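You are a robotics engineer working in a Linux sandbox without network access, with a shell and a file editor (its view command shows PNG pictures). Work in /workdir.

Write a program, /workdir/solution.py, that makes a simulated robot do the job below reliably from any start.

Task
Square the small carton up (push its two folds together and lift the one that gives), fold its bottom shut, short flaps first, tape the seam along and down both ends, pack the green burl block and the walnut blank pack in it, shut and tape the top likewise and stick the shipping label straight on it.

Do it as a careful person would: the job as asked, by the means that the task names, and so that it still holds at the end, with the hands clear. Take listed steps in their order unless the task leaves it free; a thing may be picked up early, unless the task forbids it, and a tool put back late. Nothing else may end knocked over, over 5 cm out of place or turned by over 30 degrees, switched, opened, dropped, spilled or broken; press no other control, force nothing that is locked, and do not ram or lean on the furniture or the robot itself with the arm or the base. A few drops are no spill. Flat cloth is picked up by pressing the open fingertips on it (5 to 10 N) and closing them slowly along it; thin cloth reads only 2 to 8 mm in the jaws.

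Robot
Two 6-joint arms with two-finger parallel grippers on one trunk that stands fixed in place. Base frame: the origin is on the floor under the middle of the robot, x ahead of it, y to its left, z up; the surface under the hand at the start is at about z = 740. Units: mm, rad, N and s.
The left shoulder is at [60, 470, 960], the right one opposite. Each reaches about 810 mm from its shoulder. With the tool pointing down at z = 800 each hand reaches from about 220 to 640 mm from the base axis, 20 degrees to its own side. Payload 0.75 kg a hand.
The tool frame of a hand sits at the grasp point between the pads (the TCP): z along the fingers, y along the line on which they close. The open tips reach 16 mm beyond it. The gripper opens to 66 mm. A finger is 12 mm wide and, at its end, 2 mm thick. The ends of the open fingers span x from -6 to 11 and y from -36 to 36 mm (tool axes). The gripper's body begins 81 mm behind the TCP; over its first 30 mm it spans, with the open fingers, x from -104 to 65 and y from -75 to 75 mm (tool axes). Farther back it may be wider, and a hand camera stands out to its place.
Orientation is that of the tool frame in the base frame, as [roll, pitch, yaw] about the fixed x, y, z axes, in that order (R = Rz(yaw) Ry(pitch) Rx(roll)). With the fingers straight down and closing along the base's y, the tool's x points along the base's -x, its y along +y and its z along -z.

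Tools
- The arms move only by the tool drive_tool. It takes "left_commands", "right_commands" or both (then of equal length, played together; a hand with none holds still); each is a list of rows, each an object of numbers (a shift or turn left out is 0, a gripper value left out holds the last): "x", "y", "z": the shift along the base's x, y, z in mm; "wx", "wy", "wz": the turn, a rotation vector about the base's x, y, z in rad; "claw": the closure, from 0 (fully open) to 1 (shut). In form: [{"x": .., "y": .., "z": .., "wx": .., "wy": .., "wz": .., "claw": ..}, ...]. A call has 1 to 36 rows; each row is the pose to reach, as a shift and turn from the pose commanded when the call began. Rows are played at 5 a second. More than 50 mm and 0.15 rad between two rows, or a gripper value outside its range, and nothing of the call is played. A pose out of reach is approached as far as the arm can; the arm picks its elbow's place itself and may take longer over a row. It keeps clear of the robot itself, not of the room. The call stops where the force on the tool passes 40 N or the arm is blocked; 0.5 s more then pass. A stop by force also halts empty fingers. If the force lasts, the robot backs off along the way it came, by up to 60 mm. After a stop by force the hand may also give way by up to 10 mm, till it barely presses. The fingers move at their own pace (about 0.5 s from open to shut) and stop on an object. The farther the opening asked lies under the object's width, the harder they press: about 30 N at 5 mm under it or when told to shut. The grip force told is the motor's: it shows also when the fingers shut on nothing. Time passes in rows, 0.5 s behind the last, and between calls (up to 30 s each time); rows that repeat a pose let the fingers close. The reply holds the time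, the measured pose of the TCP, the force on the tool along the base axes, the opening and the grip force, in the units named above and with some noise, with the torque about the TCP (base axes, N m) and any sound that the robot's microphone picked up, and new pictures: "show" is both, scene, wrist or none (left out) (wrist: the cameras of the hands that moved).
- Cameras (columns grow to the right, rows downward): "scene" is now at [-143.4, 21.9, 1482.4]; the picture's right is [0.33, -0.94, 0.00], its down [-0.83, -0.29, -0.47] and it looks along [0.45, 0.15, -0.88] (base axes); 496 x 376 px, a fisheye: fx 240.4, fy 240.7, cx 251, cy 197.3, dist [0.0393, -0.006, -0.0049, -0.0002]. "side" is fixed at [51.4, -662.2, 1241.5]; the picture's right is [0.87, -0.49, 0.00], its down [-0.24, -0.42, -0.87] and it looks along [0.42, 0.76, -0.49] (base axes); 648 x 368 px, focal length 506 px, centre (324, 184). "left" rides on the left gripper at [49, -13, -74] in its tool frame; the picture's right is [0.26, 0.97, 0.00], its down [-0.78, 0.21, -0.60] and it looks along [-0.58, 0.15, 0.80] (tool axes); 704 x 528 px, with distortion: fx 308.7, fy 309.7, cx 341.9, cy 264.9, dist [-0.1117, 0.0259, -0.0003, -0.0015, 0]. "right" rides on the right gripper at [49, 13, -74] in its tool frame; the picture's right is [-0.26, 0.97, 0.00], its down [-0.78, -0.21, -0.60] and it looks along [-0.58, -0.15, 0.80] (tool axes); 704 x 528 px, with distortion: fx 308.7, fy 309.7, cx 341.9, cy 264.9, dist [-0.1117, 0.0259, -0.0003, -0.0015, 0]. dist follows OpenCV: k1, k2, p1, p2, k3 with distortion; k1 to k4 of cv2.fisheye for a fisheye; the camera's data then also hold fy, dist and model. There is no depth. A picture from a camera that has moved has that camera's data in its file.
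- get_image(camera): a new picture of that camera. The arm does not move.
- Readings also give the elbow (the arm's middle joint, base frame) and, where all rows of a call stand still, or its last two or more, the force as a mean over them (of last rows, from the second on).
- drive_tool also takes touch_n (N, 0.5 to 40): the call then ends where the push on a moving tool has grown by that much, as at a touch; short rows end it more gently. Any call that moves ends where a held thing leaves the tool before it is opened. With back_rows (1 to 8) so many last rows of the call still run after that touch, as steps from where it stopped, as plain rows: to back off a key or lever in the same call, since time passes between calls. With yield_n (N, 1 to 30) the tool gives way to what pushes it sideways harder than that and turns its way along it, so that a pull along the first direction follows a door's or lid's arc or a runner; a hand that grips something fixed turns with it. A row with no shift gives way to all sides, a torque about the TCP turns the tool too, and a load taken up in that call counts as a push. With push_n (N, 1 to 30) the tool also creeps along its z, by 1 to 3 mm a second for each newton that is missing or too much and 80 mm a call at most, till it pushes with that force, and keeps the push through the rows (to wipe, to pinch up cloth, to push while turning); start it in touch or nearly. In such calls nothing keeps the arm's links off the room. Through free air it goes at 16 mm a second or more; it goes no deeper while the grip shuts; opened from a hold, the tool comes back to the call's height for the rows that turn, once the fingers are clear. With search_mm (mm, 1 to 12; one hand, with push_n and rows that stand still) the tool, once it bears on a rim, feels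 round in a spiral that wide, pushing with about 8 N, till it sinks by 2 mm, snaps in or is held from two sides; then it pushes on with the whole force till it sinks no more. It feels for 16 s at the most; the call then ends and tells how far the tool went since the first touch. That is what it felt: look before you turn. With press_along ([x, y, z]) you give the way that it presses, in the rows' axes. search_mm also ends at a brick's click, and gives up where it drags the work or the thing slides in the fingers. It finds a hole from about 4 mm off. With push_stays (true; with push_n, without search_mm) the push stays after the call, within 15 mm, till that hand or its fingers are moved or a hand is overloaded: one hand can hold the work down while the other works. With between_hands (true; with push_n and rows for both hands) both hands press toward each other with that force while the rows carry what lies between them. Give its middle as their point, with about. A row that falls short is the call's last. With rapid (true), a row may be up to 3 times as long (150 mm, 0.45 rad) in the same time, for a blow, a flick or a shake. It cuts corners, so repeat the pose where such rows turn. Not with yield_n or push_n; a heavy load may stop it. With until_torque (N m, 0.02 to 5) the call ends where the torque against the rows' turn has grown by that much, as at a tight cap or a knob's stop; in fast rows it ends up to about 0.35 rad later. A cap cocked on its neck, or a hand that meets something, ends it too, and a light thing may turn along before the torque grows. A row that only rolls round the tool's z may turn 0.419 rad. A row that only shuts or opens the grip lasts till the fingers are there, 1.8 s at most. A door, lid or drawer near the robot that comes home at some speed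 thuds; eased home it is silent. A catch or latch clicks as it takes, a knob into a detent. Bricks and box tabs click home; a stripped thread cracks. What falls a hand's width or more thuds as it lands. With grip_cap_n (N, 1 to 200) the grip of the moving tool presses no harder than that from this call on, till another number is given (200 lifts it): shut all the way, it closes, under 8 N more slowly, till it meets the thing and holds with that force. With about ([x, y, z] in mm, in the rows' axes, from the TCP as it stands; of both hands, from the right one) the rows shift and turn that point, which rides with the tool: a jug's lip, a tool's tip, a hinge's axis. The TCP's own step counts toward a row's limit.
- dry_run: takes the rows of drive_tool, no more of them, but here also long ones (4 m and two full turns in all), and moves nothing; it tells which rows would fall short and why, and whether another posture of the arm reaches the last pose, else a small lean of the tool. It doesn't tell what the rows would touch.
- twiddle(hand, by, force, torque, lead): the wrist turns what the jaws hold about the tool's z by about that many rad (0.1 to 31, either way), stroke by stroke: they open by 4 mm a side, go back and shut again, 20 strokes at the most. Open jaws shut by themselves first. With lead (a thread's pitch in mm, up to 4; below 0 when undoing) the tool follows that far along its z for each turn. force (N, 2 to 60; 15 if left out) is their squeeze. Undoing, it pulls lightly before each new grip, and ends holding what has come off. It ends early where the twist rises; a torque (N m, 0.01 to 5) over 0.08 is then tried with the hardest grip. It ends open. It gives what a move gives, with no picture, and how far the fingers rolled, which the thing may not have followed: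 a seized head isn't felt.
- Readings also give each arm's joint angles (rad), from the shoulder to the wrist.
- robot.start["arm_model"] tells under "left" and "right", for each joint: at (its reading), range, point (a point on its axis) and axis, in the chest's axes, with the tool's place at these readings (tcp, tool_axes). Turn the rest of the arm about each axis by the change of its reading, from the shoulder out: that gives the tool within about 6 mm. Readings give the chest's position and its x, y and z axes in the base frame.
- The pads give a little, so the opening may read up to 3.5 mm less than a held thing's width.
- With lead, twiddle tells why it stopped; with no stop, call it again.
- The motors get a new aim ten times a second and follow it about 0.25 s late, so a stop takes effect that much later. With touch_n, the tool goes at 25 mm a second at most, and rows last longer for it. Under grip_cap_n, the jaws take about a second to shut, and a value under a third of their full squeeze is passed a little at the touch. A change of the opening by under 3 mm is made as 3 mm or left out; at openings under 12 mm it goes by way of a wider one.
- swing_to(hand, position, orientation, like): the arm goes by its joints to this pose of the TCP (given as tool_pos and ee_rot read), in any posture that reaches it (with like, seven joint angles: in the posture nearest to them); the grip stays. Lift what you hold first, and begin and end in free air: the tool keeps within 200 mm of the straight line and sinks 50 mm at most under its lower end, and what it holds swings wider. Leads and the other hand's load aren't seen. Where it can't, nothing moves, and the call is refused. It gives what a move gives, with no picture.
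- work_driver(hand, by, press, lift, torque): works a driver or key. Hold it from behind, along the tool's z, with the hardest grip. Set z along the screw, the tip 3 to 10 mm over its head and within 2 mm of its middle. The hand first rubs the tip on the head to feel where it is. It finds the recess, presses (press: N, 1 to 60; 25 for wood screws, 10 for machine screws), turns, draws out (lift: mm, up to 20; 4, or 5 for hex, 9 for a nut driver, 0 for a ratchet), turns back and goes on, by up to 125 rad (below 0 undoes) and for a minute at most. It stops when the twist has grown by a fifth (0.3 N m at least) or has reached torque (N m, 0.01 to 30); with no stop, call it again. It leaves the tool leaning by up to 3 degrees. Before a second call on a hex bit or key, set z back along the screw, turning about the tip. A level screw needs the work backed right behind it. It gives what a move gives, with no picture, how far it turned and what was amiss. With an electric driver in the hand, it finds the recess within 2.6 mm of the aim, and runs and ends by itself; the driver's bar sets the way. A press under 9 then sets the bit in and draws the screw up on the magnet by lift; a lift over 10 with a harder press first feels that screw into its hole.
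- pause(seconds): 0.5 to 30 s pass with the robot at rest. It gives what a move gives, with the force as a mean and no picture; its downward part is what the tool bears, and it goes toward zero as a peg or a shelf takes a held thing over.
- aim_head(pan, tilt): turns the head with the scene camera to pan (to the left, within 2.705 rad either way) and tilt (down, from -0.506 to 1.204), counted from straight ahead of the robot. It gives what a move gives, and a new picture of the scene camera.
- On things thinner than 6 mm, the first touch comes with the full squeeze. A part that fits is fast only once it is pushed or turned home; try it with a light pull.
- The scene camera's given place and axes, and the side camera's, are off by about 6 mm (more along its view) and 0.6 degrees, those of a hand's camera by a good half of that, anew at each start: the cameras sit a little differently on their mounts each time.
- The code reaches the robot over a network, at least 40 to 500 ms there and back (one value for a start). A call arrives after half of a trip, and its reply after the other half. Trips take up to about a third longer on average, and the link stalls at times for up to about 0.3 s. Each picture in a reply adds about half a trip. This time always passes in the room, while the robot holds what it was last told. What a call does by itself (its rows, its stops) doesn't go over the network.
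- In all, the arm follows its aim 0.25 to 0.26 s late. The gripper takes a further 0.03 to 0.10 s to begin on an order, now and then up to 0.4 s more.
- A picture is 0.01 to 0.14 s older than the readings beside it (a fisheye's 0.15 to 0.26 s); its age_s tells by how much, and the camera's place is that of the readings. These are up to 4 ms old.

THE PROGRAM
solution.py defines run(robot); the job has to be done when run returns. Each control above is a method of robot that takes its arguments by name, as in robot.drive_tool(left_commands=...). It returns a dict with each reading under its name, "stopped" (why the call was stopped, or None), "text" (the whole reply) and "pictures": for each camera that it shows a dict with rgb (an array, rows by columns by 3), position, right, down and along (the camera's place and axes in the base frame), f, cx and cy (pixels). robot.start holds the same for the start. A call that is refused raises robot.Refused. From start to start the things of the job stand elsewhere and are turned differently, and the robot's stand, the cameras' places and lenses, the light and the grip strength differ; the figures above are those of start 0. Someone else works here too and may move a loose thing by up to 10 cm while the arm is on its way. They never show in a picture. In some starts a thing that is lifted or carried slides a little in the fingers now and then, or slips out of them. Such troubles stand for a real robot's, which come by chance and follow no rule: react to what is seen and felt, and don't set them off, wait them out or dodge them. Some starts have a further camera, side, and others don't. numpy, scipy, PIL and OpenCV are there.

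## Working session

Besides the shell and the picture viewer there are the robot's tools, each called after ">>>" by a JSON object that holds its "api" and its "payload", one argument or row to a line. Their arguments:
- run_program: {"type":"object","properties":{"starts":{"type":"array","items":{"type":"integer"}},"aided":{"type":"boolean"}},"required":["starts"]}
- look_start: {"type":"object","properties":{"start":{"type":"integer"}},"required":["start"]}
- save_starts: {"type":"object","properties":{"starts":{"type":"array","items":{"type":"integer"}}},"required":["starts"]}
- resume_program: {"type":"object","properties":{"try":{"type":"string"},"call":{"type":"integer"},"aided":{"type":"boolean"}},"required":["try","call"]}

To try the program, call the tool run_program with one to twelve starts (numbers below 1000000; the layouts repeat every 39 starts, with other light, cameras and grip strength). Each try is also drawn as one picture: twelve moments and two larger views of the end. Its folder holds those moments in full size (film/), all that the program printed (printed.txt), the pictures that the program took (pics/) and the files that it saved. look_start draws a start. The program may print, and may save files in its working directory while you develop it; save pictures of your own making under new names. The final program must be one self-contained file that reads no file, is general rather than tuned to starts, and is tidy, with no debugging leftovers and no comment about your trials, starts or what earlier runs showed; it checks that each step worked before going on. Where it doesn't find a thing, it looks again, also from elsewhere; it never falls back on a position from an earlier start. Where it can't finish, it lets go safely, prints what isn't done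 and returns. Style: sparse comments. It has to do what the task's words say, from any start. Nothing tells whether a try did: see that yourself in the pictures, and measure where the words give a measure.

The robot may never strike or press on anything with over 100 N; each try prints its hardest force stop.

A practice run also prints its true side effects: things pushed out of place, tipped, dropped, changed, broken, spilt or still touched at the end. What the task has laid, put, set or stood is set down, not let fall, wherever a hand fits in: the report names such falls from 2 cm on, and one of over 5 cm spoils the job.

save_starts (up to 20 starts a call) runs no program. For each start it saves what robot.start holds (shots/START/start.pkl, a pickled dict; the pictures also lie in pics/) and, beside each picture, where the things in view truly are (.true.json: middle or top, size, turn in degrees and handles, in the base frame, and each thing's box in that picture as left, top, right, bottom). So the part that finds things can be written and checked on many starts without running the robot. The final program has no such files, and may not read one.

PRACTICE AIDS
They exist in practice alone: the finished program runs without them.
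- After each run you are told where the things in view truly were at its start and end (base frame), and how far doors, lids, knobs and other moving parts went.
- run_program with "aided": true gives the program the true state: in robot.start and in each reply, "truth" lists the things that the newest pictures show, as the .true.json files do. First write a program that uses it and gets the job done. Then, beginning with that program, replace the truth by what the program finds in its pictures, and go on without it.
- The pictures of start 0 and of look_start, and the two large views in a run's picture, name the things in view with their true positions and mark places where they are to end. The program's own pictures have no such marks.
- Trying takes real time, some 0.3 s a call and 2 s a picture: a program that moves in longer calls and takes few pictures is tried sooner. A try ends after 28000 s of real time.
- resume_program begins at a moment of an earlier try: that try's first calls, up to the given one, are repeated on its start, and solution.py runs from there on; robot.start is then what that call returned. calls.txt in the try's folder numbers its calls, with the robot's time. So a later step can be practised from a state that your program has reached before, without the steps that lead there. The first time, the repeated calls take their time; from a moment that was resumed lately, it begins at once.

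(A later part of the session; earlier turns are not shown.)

```bash
cd /workdir && cat src/e_moves.py
```

```text
def tilted(side, tilt, turn=0):
    """Fingers leaning in from the arm's own side. Turn 0 closes along y, 90 has the camera outside, -90 inside."""
    s = SIGN[side]
    return rot(X, s * tilt) @ rot(Z, s * turn) @ DOWN


def leaning(toward, tilt, camera=-X):
    """Tool axes with the wrist leaning by tilt toward a level direction."""
    return aim(-(Z * math.cos(math.radians(tilt)) + unit(toward) * math.sin(math.radians(tilt))), camera)


def tip(p, R, offset=(0, 0, 16)):
    return pose(np.asarray(p, float) - R @ np.asarray(offset, float), R)


def clearance(path, boxes, parts=HULL[HULL[:, 2] < -70]):
    """How far these parts of the hand (its body, if none are named) stay from the boxes."""
    p = np.array([apply(T, parts[:, :3]) for T in path])
    p = np.linspace(p[:-1], p[1:], 9)
    return min(((outside(p, *box) - parts[:, 3]).min() for box in boxes), default=99.0)


def best(choices, score, enough=0.2):
    """The first choice that scores well enough, or else the least bad one."""
    tried = []
    for choice in choices:
        tried.append((score(choice), choice))
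        if tried[-1][0] >= enough:
            break
    return max(tried, key=lambda t: t[0])[1]


def comfort(paths, boxes=()):
    """How well hands can follow their paths; below zero, they strain or graze something."""
    return min(min(e + 9 * min(e, 0), clearance(path, boxes) / 60) for side, path in paths.items() for e in ease(side, path)[:1])


def easiest(side, paths, boxes=()):
    return best(paths, lambda path: comfort({side: path}, boxes))


def rest(rig, *arms):
    rig.travel({a: pose((270, -420 * SIGN[a.side], 1090), DOWN) for a in arms or (rig.left, rig.right)})


def approach(rig, paths, opening):
    paths = {a: paths[a.side] for a in (rig.left, rig.right)}
    rig.travel({a: posture(a.side, *p) for a, p in paths.items()}, {a: opening for a in paths})
    return paths


def check_grip(arm, low, high, what):
    if not low < arm.opening < high:
        arm.carry()
        raise Failed(f"{what} isn't in the hand")


GAZES = {"left": ((25, 90), (35, 45), (30, 0), (45, -45), (62, -90)), "right": ((15, 90), (20, 0), (45, 0), (45, -90), (70, -90))}


def gazes(side, p, boxes):
    """Poses, with the wrist bent in many ways, in which a hand's camera looks at the point p."""
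    home = unit((shoulder(side) - p) * (1, 1, 0))
    aims = [p + back * home + up * Z for up in (0, 35) for back in (0, 40, 80)]
    paths = [easiest(side, ([tip(q, tilted(side, *angles), (-62, 0, 237))] * 2 for q in aims), boxes) for angles in GAZES[side]]
    return [path[0] for path in paths if comfort({side: path}, boxes) > 0]


ON_FLAT = [(x, y, 9) for x in (0, -35, 35, -70, -100) for y in (65, 90, 35)], ((0, -170, 12), (-40, -170, 12))
ON_SHUT = ((-60, 45, CARD), (0, 55, CARD)), ((60, -45, CARD), (0, -55, CARD))


def drag_paths(C, D, places, boxes, over):
    way = [shifted(C, over * Z), shifted(C, 12 * Z)] + [blend(C, D, s) for s in np.linspace(0, 1, 6)]

    def choices(side, points, tilts):
        home = (shoulder(side) - way[4][:3, 3]) * (1, 1, 0)
        for tilt, place, turn, s in product(tilts, points, (0, -15, 15, 30), (1, -1)):
            toward = rot(Z, turn) @ home
            yield [tip(apply(W, place), leaning(toward, tilt, s * toward)) for W in way]

    return {"left": easiest("left", choices("left", places[0], (28, 36, 43)), boxes), "right": easiest("right", choices("right", places[1], (20, 32)), boxes)}


def drag(rig, C, D, places, boxes, over=60):
    """Slide the carton from the pose C toward D under the fingertips of both hands; returns where it should then be."""
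    plans = ((W, drag_paths(C, W, places, boxes, over)) for W in (D, blend(C, D, 0.5)))
    D, paths = best(plans, lambda plan: comfort(plan[1], boxes), 0.03)
    paths = approach(rig, paths, 14)
    rig.drive({a: p[1:2] for a, p in paths.items()})
    shifts = rig.seat({a: p[2] for a, p in paths.items()}, -9 * Z)
    pull = unit(D[:3, 3] - C[:3, 3] + 1e-6) * 4 - 9 * Z
    rig.drive({a: [shifted(T, d) for T in paths[a][3:]] for a, d in zip(paths, shifts)}, efforts={a: pull for a in paths}, speed=80)
    rig.drive({a: a.away(0, (over - 30) * Z, over * Z) for a in paths})
    rest(rig)
    return D


def fold_at(deg):
    """The right fold in the flat carton's frame when the walls stand at deg, and the way from it to the left fold."""
    a = math.radians(deg)
    p = vec(0, -LONG / 2 - SHORT * math.cos(a), CARD + SHORT * math.sin(a))
    return p, unit(vec(0, LONG / 2, CARD) - p)


def left_stop(C, y, z, tilt=49, side=1):
    return C @ tip((0, y, z), tilted("left", tilt, 90 * side), (-3.5 * side, 0, 16))


def crack_open(rig, C, height):
    """Push the folds together and lift the right one. It gives only if it is pushed a little above the table."""
    L, R = rig.left, rig.right
    ey, edges = C[:3, 1], {L: vec(3.5, 0, 16), R: vec(-3.5, 0, 16)}

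    def left(y, z):
        return left_stop(C, y, z, 26, -1)

    def right(y, z, angle=0):
        return C @ tip((0, y, z), tilted("right", 17 * (1 - angle / 55), 90), edges[R])

    def places():
        return [apply(inv(C), apply(a.read, edges[a])) for a in (L, R)]

    rig.travel({L: left(124, 70), R: right(-277, 70)}, {L: 13, R: 13})
    rig.drive({L: [left(124, 14)], R: [right(-277, 14)]})
    for a in (L, R):
        rig.go(a, shifted(a.goal, -28 * Z), touch_n=4)
    rig.drive({L: [L.goal], R: [R.goal]}, efforts={L: -12 * Z, R: -4 * Z})
    l, r = places()
    rig.trim(R, right(-274, r[2] + height), Z)
    rig.go(R, shifted(R.goal, 36 * ey), speed=30)
    (_, l[1], _), r = places()
    stop = left(*l[1:])
    angles, forces = (2, 5.5, 5.5, 8, 14, 22, 32, 42, 50), (14, 14, 33, 33, 28, 22, 20, 18, 18)
    arc = [right(*(r + fold_at(t)[0] - fold_at(2)[0])[1:], max(t - 6, 0)) for t in angles]
    rig.drive({L: [stop] * 9, R: arc}, speed=35,
              efforts={L: [-f * ey - 14 * Z for f in forces], R: [f * C[:3, :3] @ fold_at(t)[1] for t, f in zip(angles, forces)]})
    snap(rig, 'arc')
    rig.drive({L: [stop] * 3, R: arc[6:3:-1]}, speed=80, efforts={L: [-f * ey - 10 * Z for f in (10, 6, 3)], R: [f * ey for f in (10, 6, 0)]})
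    rig.drive({L: [shifted(stop, 15 * ey + 10 * Z), left(150, 70)], R: [shifted(arc[4], -35 * ey), shifted(arc[4], 60 * Z - 55 * ey)]})
    rest(rig)


def fork(C, deg, width=40, back=0):
    """The right hand with a finger on either side of the raised fold."""
    tilt = np.interp(deg, (95, 140), (40, 22))
    t, a = math.radians(tilt), math.radians(max(deg, 90 - tilt))
    upper = fold_at(deg)[0] + vec(0, width * (math.cos(t) + math.sin(t) / math.tan(a)) - 3, CARD)
    return C @ tip(upper, tilted("right", tilt), (0, width / 2, 16 + back))


def raise_walls(rig, C, angle):
    """Push the raised fold up against the left hand's stop, then pin the carton down and take that hand away."""
    L, R = rig.left, rig.right
    ey, angle = C[:3, 1], max(angle - 4, 10)
    rig.travel({L: left_stop(C, 140, 70), R: shifted(fork(C, angle, back=60), -20 * ey)}, {L: 40, R: 40})
    rig.go(L, left_stop(C, 126, 18))
    rig.go(L, shifted(L.goal, -28 * Z), touch_n=4)
    rig.drive({L: [L.goal], R: [shifted(fork(C, angle, back=angle / 10), -20 * ey)]}, efforts={L: -12 * Z}, speed=60)
    C, stop = shifted(C, 10 * ey + 5 * Z), L.goal
    angles = angle + (97 - angle) * vec(0, 0.07, 0.18, 0.38, 0.6, 0.8, 1)
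    forces = [6, 12, 13, 14, 14, 13, 12]
    rig.drive({L: [stop] * 7, R: [fork(C, t) for t in angles]}, speed=70,
              efforts={L: [-0.6 * f * ey - 12 * Z for f in forces], R: [f * C[:3, :3] @ fold_at(t)[1] for t, f in zip(angles, forces)]})
    snap(rig, 'raised')
    for _ in range(7):
        rig.go(R, fork(C, 99), effort=4 * ey - 20 * Z, speed=50)
        if R.force[2] > 22:
            break
        C = shifted(C, -2.5 * Z)
    snap(rig, 'pinned')
    rig.go(L, *L.away(0, 10 * ey + 12 * Z, 40 * ey + 75 * Z, 190 * ey + 170 * Z))
    snap(rig, 'alone')
    if R.force[2] < 8:
        raise Failed("the carton slid away")
    return C


def overbend(rig, C, seconds):
    """The creases spring back, so the walls are pressed over as far as they go."""
    R, ey = rig.right, C[:3, 1]
    rig.drive({R: [fork(C, t) for t in (107, 116, 125)]}, efforts={R: [4 * ey - f * Z for f in (18, 14, 10)]}, speed=60)
    for angle in np.arange(127.5, 153, 2.5):
        rig.go(R, fork(C, angle), effort=R.effort)
        if R.force[2] > 18:
            break
    rig.call("pause", seconds=seconds)
    snap(rig, 'over %d' % angle)
    rig.go(R, *[fork(C, t) for t in np.linspace(angle, 80, 6)[1:]], fork(C, 80, back=60), speed=80)


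def tumble_paths(start, end, width, top, angles, tilts, aside=0):
    """Both hands' ways, and the directions that they squeeze in."""
    way = [(blend(start, end, s) @ pose(R=rot(Y, np.interp(s, (0, 1), angles))), np.interp(s, (0, 1), tilts)) for s in np.linspace(0, 1, 9)]
    way = way[:1] + [(shifted(W, (top - W[2, 3]) * Z), t) for W, t in way] + [(shifted(way[-1][0], -3 * Z), tilts[1])]
    paths = {a: [W @ tip((aside, -s * width / 2, 0), tilted(a, t, 90)) for W, t in way] for a, s in SIGN.items()}
    inward = {a: np.array([s * W[:3, 1] for W, t in way]) for a, s in SIGN.items()}
    return {a: [shifted(p[0], -d * inward[a][0] + up * Z) for d, up in ((28, 85), (20, 10))] + p for a, p in paths.items()}, inward


def tumble(rig, *plan, squeeze=16):
    """Squeeze the carton between both hands and tip it over about y.

    It goes between two level frames, near which the fingertips hold it; at an angle of 0 the hands lie flat."""
    L, R = rig.left, rig.right
    paths, inward = tumble_paths(*plan)
    paths, inward = approach(rig, paths, 50), {a: inward[a.side] for a in (L, R)}
    rig.drive({a: p[1:2] for a, p in paths.items()})
    rig.drive({a: p[2:3] for a, p in paths.items()}, speed=50)
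    rig.drive({a: p[2:3] for a, p in paths.items()}, efforts={a: squeeze * f[0] for a, f in inward.items()})
    state(rig, 'squeezed')
    efforts = {a: squeeze * inward[a] + lift * Z for a, lift in ((L, 5), (R, 1))}
    rig.drive({a: p[3:4] for a, p in paths.items()}, efforts={a: f[1] for a, f in efforts.items()}, speed=120)
    snap(rig, 'up')
    if gap(L.read, R.read)[0] < gap(L.goal, R.goal)[0] - 12:
        raise Failed("the carton slipped")
    rig.drive({a: p[4:-1] for a, p in paths.items()}, efforts={a: f[2:-1] for a, f in efforts.items()}, speed=120)
    snap(rig, 'turned')
    rig.drive({a: p[-1:] for a, p in paths.items()}, efforts={a: squeeze * f[-1] for a, f in inward.items()}, speed=50)
    rig.drive({a: a.away(0, -25 * f[-1] + 8 * Z, -70 * f[-1] + 130 * Z) for a, f in inward.items()})


def on_flap(B, out, deg, r, off=0.0):
    """A point on the outer face of the flap that looks out along this axis of the rim B, when it is folded in by deg."""
    b = math.radians(deg)
    hinge = out * SHORT / 2 if out[1] else out * LONG / 2 - Z * CARD
    up, face = Z * math.cos(b) - out * math.sin(b), out * math.cos(b) + Z * math.sin(b)
    return apply(B, hinge + up * r + face * CARD + out * off)


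def sliding(A, B):
    return [shifted(blend(A, B, s), 14 * Z) for s in np.linspace(0, 1, 7)] + [B]


def flap_grip(stations, angle):
    """The right hand's path for taking the long flap on the -y side and leading the rim through these frames."""
    hinge = pose((0, -SHORT / 2 - CARD / 2, 0), rot(X, -angle))
    way = stations[:1] + [W for A, B in zip(stations, stations[1:]) for W in sliding(A, B)]
    grips = [hinge @ pose(52 * Z, rot(Z, turn) @ DOWN @ rot(Y, slant)) for slant in (0, -20, 20) for turn in (0, 180)]
    return easiest("right", ([way[0] @ G @ pose(-60 * Z)] + [W @ G for W in way] + [way[-1] @ G @ pose(-60 * Z)] for G in grips))


def take_flap(rig, stations, angle):
    """Returns the tool's pose in the frame of the rim."""
    R, path = rig.right, flap_grip(stations, angle)
    rig.travel({R: posture("right", *path)}, {R: 60})
    rig.go(R, path[1], speed=100)
    rig.go(R, opening=0, hold=6, grip_cap_n=20)
    state(rig, 'flap')
    check_grip(R, 0.8, 12, "the flap")
    return inv(stations[0]) @ path[1]


def slide(rig, G, B):
    R = rig.right
    rig.go(R, *[W @ G for W in sliding(R.goal @ inv(G), B)], speed=100)
    check_grip(R, 0.8, 12, "the flap")


def release_flap(rig):
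    R = rig.right
    rig.go(R, opening=50, hold=3)
    rig.go(R, R.goal @ pose(-65 * Z))


def flap_paths(B, left, steps, width, pad=1, slants=(0, 15, -15, 28, -28), shift=0):
    """Both hands' ways for pushing two opposite flaps with the outer (1) or the inner (-1) finger's pad.

    A step holds the flap's angle, the radius of the touch, a distance off the flap and the tool's tilt."""
    paths = {}
    for side, out in (("left", left), ("right", -left)):
        way, choices = B[:3, :3] @ out, []
        camera = np.cross(Z, way)
        camera *= np.sign(camera @ (shoulder(side) - B[:3, 3]))
        for slant in slants:
            for c in (camera, -camera):
                axes = [leaning(way, step[3], c) @ rot(Y, -slant) for step in steps]
                finger = vec(0, np.sign(axes[0][:, 1] @ way) * pad * width / 2, 16)
                choices.append([tip(on_flap(B, out, *step[:3]) - c * shift, A, finger) for step, A in zip(steps, axes)])
        paths[side] = easiest(side, choices)
    return paths


def spread_paths(B):
    steps = [(0, 115, -16, 25), (0, 56, -16, 25)] + [(5 - t, 56, 0, 25 + t / 10) for t in (10, 30, 55, 80)] + [(-30, 58, 0, 28), (-15, 125, 0, 25)]
    return flap_paths(B, Y, steps, 44, -1)


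def short_paths(B):
    steps = ((0, 94, 17, 24), (0, 56, 17, 24), (0, 56, 0, 24), (25, 56, 0, 24), (50, 54, 0, 24), (75, 50, 0, 24),
             (100, 46, 0, 24), (125, 48, 0, 18), (145, 50, 0, 12), (160, 50, 0, 10), (125, 48, 0, 18), (95, 48, 0, 24), (20, 70, 0, 24), (-10, 95, 0, 24))
    return flap_paths(B, -X, steps, 36, slants=(10, 15), shift=9)


def long_paths(B, flare):
    steps = [(-flare, 110, 15, 28), (-flare, 56, 15, 28)] + [(t, 56, 0, 28) for t in np.linspace(-flare, 0, 3)]
    return flap_paths(B, Y, steps + [(25, 56, 0, 30), (50, 52, 0, 36), (72, 46, 0, 42), (92, 40, 0, 44)], 30)


def spread_flaps(rig, B):
    paths = approach(rig, spread_paths(B), 44)
    rig.drive({a: p[1:-2] for a, p in paths.items()}, speed=80, hold=5)
    rig.drive({a: p[-2:] for a, p in paths.items()})


def fold_short_flaps(rig, B, seconds):
    """The flaps are held far down inside until their creases have set."""
    paths = approach(rig, short_paths(B), 36)
    rig.drive({a: p[1:5] for a, p in paths.items()}, speed=80)
    outward = {a: SIGN[a.side] * B[:3, 0] for a in paths}
    rig.drive({a: p[5:10] for a, p in paths.items()}, speed=80,
              efforts={a: [7 * (math.sin(t) * d - math.cos(t) * Z) for t in np.radians([0, 10, 35, 55, 70])] for a, d in outward.items()})
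    rig.call("pause", seconds=seconds)
    snap(rig, 'short140')
    rig.drive({a: p[10:] for a, p in paths.items()})


def fold_long_flaps(rig, B, flare):
    paths = approach(rig, long_paths(B, flare), 30)
    rig.drive({a: p[1:-1] for a, p in paths.items()}, speed=80)
    rig.seat({a: p[-1] for a, p in paths.items()}, -12 * Z)
    snap(rig, 'long90')


def straddling(B):
    toward = B[:3, :3] @ rot(Z, -20) @ -X
    axes = leaning(toward, 28, toward)
    finger = vec(0, 35 * np.sign(axes[:, 1] @ B[:3, 1]), 16)
    steps = ((30, 50, 40), (35, 50, 5), (55, 47, 0), (75, 44, 0), (90, 42, 0))
    return [tip(on_flap(B, Y, *step) - 56 * B[:3, 0], axes, finger) for step in steps]


def straddle(rig, B):
    """Hold both long flaps down with the left hand; the right one lets go."""
    L, R, way = rig.left, rig.right, straddling(B)
    rig.go(L, *L.away(0, 35 * Z + 20 * B[:3, 1], 85 * Z + 25 * B[:3, 1]))
    rig.travel({L: posture("left", *way)}, {L: 66})
    rig.go(L, *way[1:-1], speed=60)
    rig.seat({L: way[-1]}, -16 * Z)
    rig.go(R, *R.away(0, 30 * Z, 90 * Z - 110 * B[:3, 1]))


def block_grip(height, lean=28, along=-30):
    """The hand leans along the block, which it takes off its middle so that the camera fits into the carton."""
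    return pose((along, 0, height + 2), leaning(X, lean, X))


def at_block(A, height, boxes, holds=((28, -30), (19, -30))):
    grips = (A @ placed(0, 0, 0, turn) @ block_grip(height, *hold) for hold in holds for turn in (0, 180))
    paths = ([G @ pose(-125 * Z), G, shifted(G, 110 * Z - 20 * X)] for G in grips)
    return best(paths, lambda path: min(comfort({"left": path}, boxes), 0.2 + clearance(path, boxes, HULL) / 60))


def draw_block(rig, path, shift):
    L = rig.left
    rig.go(L, path[1], speed=80)
    rig.go(L, opening=0, hold=4, grip_cap_n=200)
    check_grip(L, 17, 50, "the block")
    rig.go(L, *(shifted(path[1], d) for d in (6 * Z, shift + 6 * Z, shift)), speed=60)
    rig.go(L, opening=62, hold=2)
    rig.go(L, shifted(path[0], shift))


def packing(B, floor, height):
    """The way over the left flap and down into the middle of the carton, with the block across the seam."""
    G = pose(vec(*B[:2, 3], floor), B[:3, :3] @ rot(Z, 90)) @ block_grip(height)
    top, left = (B[2, 3] + FLAP + 15 - floor) * Z, B[:3, 1]
    return [shifted(G, d) for d in (top + 120 * left, top + 15 * left, top - 60 * Z, 15 * Z, -2 * Z)]


def take_block(rig, path, height):
    L = rig.left
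    rig.go(L, path[1], speed=80)
    rig.go(L, opening=0, hold=4, grip_cap_n=200)
    check_grip(L, 17, 50, "the block")
    L.carry(1.5, balls=[(*apply(inv(block_grip(height)), (x, 0, height / 2)), 28) for x in (-45, 0, 45)])
    rig.go(L, path[2])
    hsnap(rig, 'lifted')
    check_grip(L, 17, 50, "the block")


def put_block(rig, path):
    L = rig.left
    rig.travel({L: posture("left", *path)})
    check_grip(L, 17, 50, "the block")
    rig.go(L, *path[1:-1], speed=85)
    rig.go(L, path[-1], speed=40)
    state(rig, 'down')
    if (L.read - L.goal)[2, 3] > 14:
        raise Failed("the block is caught on something")
    L.carry()
    rig.go(L, opening=62, hold=2)
    rig.go(L, *path[-2::-1])


GUN_BALLS = np.array([(39, 8, 29, 60), (125, -38, 29, 36), (-135, -17, 29, 20), (-95, -17, 29, 20), (-40, -12, 29, 35)], float)
GUN_GRIP = pose((-38, -17, 33), rot(Y, -45) @ rot(Z, 180) @ DOWN)


def turnings(A, B):
    """Ways of sliding the lying gun from A to B."""
    turn = heading(B) - heading(A)
    for lean, roll, by in product((0, -35, 30), (0, 180), (turn, turn - math.copysign(360, turn))):
        a, b = (T @ pose((-40 - 20 * (lean > 0), -17, 33), rot(Y, lean) @ rot(Z, roll) @ DOWN) for T in (A, B))
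        way = [pose(a[:3, 3] + s * (b - a)[:3, 3] + 5 * Z, rot(Z, s * by) @ a[:3, :3]) for s in np.linspace(0, 1, 7)]
        yield [shifted(a, 95 * Z), a, *way, b, shifted(b, 80 * Z)]


def turn_gun(rig, way):
    R = rig.right
    rig.go(R, way[1], opening=60, speed=80)
    rig.go(R, opening=0, hold=4, grip_cap_n=200)
    check_grip(R, 15, 32, "the tape gun")
    rig.go(R, *way[2:-1], effort=2 * Z, speed=120)
    rig.go(R, opening=50, hold=2)
    rig.go(R, way[-1])


def raising(A, G=GUN_GRIP):
    """The hand's way from the lying gun to the hanging one. The nose stays on the table while it would else sink in the jaws."""
    nose, way = apply(A, (150, -17, 0)), []
    for deg in np.linspace(0, 90, 10):
        W = pose(nose, rot(A[:3, 1], deg)) @ pose(-nose) @ A @ G
        way.append(shifted(W, ((A @ G)[:3, 3] - W[:3, 3]) * (0.7, 0.7, 0) + Z * max(deg - 55, 0) * 1.5))
    return [shifted(way[0], 80 * Z), *way, shifted(way[-1], 120 * Z)]


def parking(view, A, C):
    """A place on the bare table for the gun that now lies at A, clear of the work on the carton at C."""
    bare = ((like(view.image, WOOD, 0.12) > 0.4) & (view.hidden == 0)).astype(np.float32)
    rim = np.vstack([ring(ball[:2], ball[3] + 12) for ball in GUN_BALLS])
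    right = min(C[1, 3] - 275, -385)
    zones = [(placed(C[0, 3], 0, TABLE, 0), vec(135, -right, 99)), (C, vec(45, 320, 99))]

    def score(B):
        p = on(B, rim)
        own = outside(p, A @ pose((20, -10, 0)), vec(190, 110, 99)) < 0
        taken = np.mean(np.where(own, 0, 1 - view.sample(bare, view.project(p[None]))[0]))
        room = min(0.2 - 3 * taken, *(0.2 + outside(p, *zone).min() / 200 for zone in zones), 0.2 + (p[:, 0].min() - C[0, 3] + 110) / 200)
        return room if room < 0 else min(room, ease("right", raising(B))[0], ease("right", next(turnings(A, B)))[0])

    spots = [(x, y, yaw) for x in range(390, 601, 30) for y in range(-690, -419, 30) for yaw in range(-155, -94, 15)]
    spots.sort(key=lambda s: np.linalg.norm((vec(*s) - (450, -560, -125)) * (1, 1, 3)))
    return best((placed(x, y, TABLE, yaw) for x, y, yaw in spots), score, 0.17)


def hold_gun(arm, G):
    arm.carry(5, *apply(inv(G), [(20, 0, 29), ROLLER]), np.column_stack([apply(inv(G), GUN_BALLS[:, :3]), GUN_BALLS[:, 3]]))


def take_gun(rig, way):
    R = rig.right
    rig.go(R, way[1], opening=58, speed=80)
    rig.go(R, opening=0, hold=4, grip_cap_n=200)
    check_grip(R, 15, 32, "the tape gun")
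    R.carry(3)
    rig.go(R, *way[2:8], speed=100)
    hold_gun(R, GUN_GRIP)
    rig.go(R, *way[8:])
    check_grip(R, 15, 32, "the tape gun")


def put_gun(rig, A, G):
    R, way = rig.right, raising(A, G)
    rig.travel({R: way[-1]})
    rig.go(R, *way[-2:7:-1])
    R.carry(3)
    rig.go(R, *way[7:0:-1], speed=100)
    R.carry()
    rig.go(R, shifted(way[1], -2 * Z))
    rig.go(R, opening=50, hold=2)
    rig.go(R, way[0])


def gun_at(B, x, z, lean, y=0.0):
    """The gun's pose with its roller at x, y, z over the shut carton and its handle leaning toward the far end."""
    axes = rot(Y, lean) @ np.column_stack([-Z, X, -Y])
    return B @ pose(vec(x, y, z + CARD) - axes @ ROLLER, axes)


def taping(B, G=GUN_GRIP):
    return [gun_at(B, *p) @ G for p in ((110, 40, 10), (150, 15, 12), (152, -55, 12), (0, 12, 10), (-130, 8, -60), (-126, -58, -60), (-170, -45, -20))]


def press_roller(rig, way, force):
    """Bring the roller against a wall. The wrist's torque tells its load better than the arm's force does."""
    R, total, effort = rig.right, np.zeros(3), NO_FORCE
    lever = np.cross(R.goal[:3, :3] @ R.points[1], -way)
    free = R.moment
    for _ in range(14):
        load = (R.moment - free) @ lever / (lever @ lever)
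        note('     load %.1f at %.1f' % (load, total @ way))
        if effort.any() and abs(load - force) < 0.5:
            break
        if load > 1.6 and not effort.any():
            step, effort = -load / 0.35, way * force
        else:
            step = np.clip((force - load) / 0.35, -6, 6) if effort.any() else 5
        total += step * way
        rig.go(R, shifted(R.goal, step * way), effort=effort, speed=30)
    else:
        raise Failed("the roller didn't meet the carton")
    return total


def tape_seam(rig, B, G, sight):
    """Roll up the far wall, along the seam and down the near wall, and cut. Returns the rips heard on these three stretches.

    G is the tool's pose on the gun; sight tells where the gun is seen, if it is."""
    L, R = rig.left, rig.right
    ex, ey = B[:3, 0], B[:3, 1]
    rips = []

    def at(x, z, lean):
        return gun_at(B, x, z, lean) @ G

    def correct():
        nonlocal G
        T = sight(R.goal @ inv(G))
        G = G if T is None else inv(T) @ R.goal

    def seat(x, z, lean, effort):
        nonlocal G
        rig.seat({R: at(x, z, lean)}, effort, short=1)
        G = inv(gun_at(B, x, z, lean)) @ R.goal

    def count():
        rips.append(sum("rip" in s for s in rig.sounds))
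        rig.sounds.clear()

    rig.go(R, at(146, 18, 12), at(150, -20, 12), at(148, -58, 12), at(138, -58, 12), speed=100)
    wall = 138 + press_roller(rig, -ex, 5.2) @ ex
    gsnap(rig, 'pressed')
    rig.sounds.clear()
    rig.go(R, at(wall, -22, 12), effort=R.effort, speed=30)
    correct()
    rig.drive({R: [at(wall, -4, 12), at(wall - 2, 10, 12), at(wall - 9, 18, 12)]}, efforts={R: [-5.2 * ex, -4 * ex - Z, -2 * ex - 3 * Z]}, speed=30)
    gsnap(rig, 'edge')
    count()
    correct()
    rig.go(R, at(min(wall - 9, 106), 16, 12), effort=R.effort)
    seat(97, 12, 10, -7 * Z)
    gsnap(rig, 'on top')
    rig.go(R, at(10, 12, 10), effort=-7 * Z - 2 * ex, speed=50)
    correct()
    seat(5, 12, 10, -7 * Z)
    gsnap(rig, 'half')
    side = tip(apply(B, (0, 58, CARD)), tilted("left", 42, -90))
    rig.go(L, *L.away(0, 25 * Z + 10 * Y - 15 * ex))
    rig.go(L, shifted(side, 40 * Z + 25 * Y - 50 * ex), shifted(side, 15 * Z), opening=40, speed=100)
    rig.seat({L: side}, -18 * Z)
    rig.go(R, at(-90, 12, 5), effort=-7 * Z - 2 * ex, speed=50)
    seat(-95, 12, 5, -7 * Z)
    count()
    gsnap(rig, 'near end')
    rig.drive({R: [at(-108, 12, -25), at(-122, 10, -50), at(-136, 4, -60)]}, efforts={R: [-7 * Z - 2 * ex, -4 * Z - 2 * ex, -2 * Z]}, speed=30)
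    rig.go(R, at(-132, -12, -60), speed=30)
    seat(-126, -12, -60, 10 * ex)
    gsnap(rig, 'seated')
    rig.sounds.clear()
    rig.go(R, at(-126, -60, -60), effort=10 * ex, speed=25)
    count()
    gsnap(rig, 'near wall')
    rig.go(R, at(-127, -60, -42), at(-135, -60, -26), effort=8 * ex, speed=30, spin=0.4)
    for x, z, lean in ((-168, -47, -20), (-170, -55, -5), (-175, -62, 8)):
        if not any("snap" in s for s in rig.sounds) or lean == -20:
            rig.go(R, at(x, z, lean), speed=40)
    rig.go(R, at(-180, 45, -20), gun_at(B, -150, 70, 0, -120) @ G)
    rig.go(L, *L.away(0, 40 * Z, 110 * ey + 110 * Z))
    return rips


def behind(B):
    """A pose in which the right hand's camera looks back at the carton's far end."""
    poses = (B @ pose((110, 0, 0), rot(Z, turn)) @ pose((45, 0, 70), rot(Z, 180) @ DOWN) for turn in (-25, -45, 0, -60))
    return best(poses, lambda T: ease("right", [T])[0])


PINCH = vec(-40, 0, 0)


def label_paths(A, P, boxes):
    """The left hand's ways for drawing the label off the feeder at A and for laying it down at P, free end first."""
    def ways(turn, pitch):
        G = tip(PINCH, rot(Z, turn) @ aim(rot(Y, pitch) @ X, Y))
        back, forth = rot(Z, turn) @ -X, rot(Z, turn) @ X
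        reach = (LABEL / 2 - PINCH[:2]) @ np.abs(forth[:2])
        take = [A @ shifted(G, d) for d in (70 * back + 50 * Z, 35 * back + 14 * Z, 5 * Z, 25 * Z - 15 * X, 75 * Z - 50 * X, 130 * Z - 70 * X)]
        lay = [P @ shifted(G, reach * ((1 - math.cos(a)) * forth + math.sin(a) * Z) + up * Z)
               for a, up in zip(np.radians(pitch * vec(1, 1, 0.66, 0.33, 0)), (60, 8, 2, 2, 2))]
        return take, lay + [P @ shifted(G, d) for d in (9 * Z + 4 * back, 12 * Z + 45 * back, 70 * Z + 70 * back)]

    def score(pair):
        return min(comfort({"left": path}, boxes) for path in pair)

    return best((ways(turn, pitch) for turn in (0, -15, 15, -30, -45, -60) for pitch in (32, 40)), score, 0.12)


def take_label(rig, path):
    L = rig.left
    rig.travel({L: posture("left", *path)}, {L: 42})
    rig.go(L, *path[1:3], speed=60)
    lsnap(rig, 'at label')
    rig.go(L, opening=0, hold=5, grip_cap_n=200)
    lsnap(rig, 'pinched')
    rig.go(L, *path[3:], speed=60)
    L.carry(0.01, balls=[(0, 0, z, 40) for z in (50, 90)])
    lsnap(rig, 'lifted')


def thumb(P, x, z=0.0):
    """The right hand's fingertips side by side on the label."""
    toward = P[:3, :3] @ rot(Z, -35) @ X
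    return tip(apply(P, (x, 0, z)), aim(-Z * 0.97 + toward * -0.26, -P[:3, 0]))


def lay_label(rig, path, P):
    L, R = rig.left, rig.right
    rig.travel({L: posture("left", *path)})
    lsnap(rig, 'over')
    rig.go(L, *path[1:5], speed=40)
    lsnap(rig, 'laid')
    L.carry()
    rig.travel({R: thumb(P, 42, 70)}, {R: 44})
    rig.go(R, thumb(P, 42, 16))
    rig.seat({R: thumb(P, 42)}, -10 * Z)
    lsnap(rig, 'pinned')
    rig.go(L, path[5], opening=14, hold=3)
    rig.go(L, path[6], speed=40)
    rig.go(L, path[7])
    lsnap(rig, 'let go')
    rest(rig, L)


def press_label(rig, P):
    R = rig.right
    for x in (14, -14, -44):
        rig.go(R, R.goal, shifted(R.goal, 16 * Z), thumb(P, x, 16))
        rig.seat({R: thumb(P, x)}, -10 * Z, short=3)
    rig.go(R, *R.away(0, 60 * Z))
```

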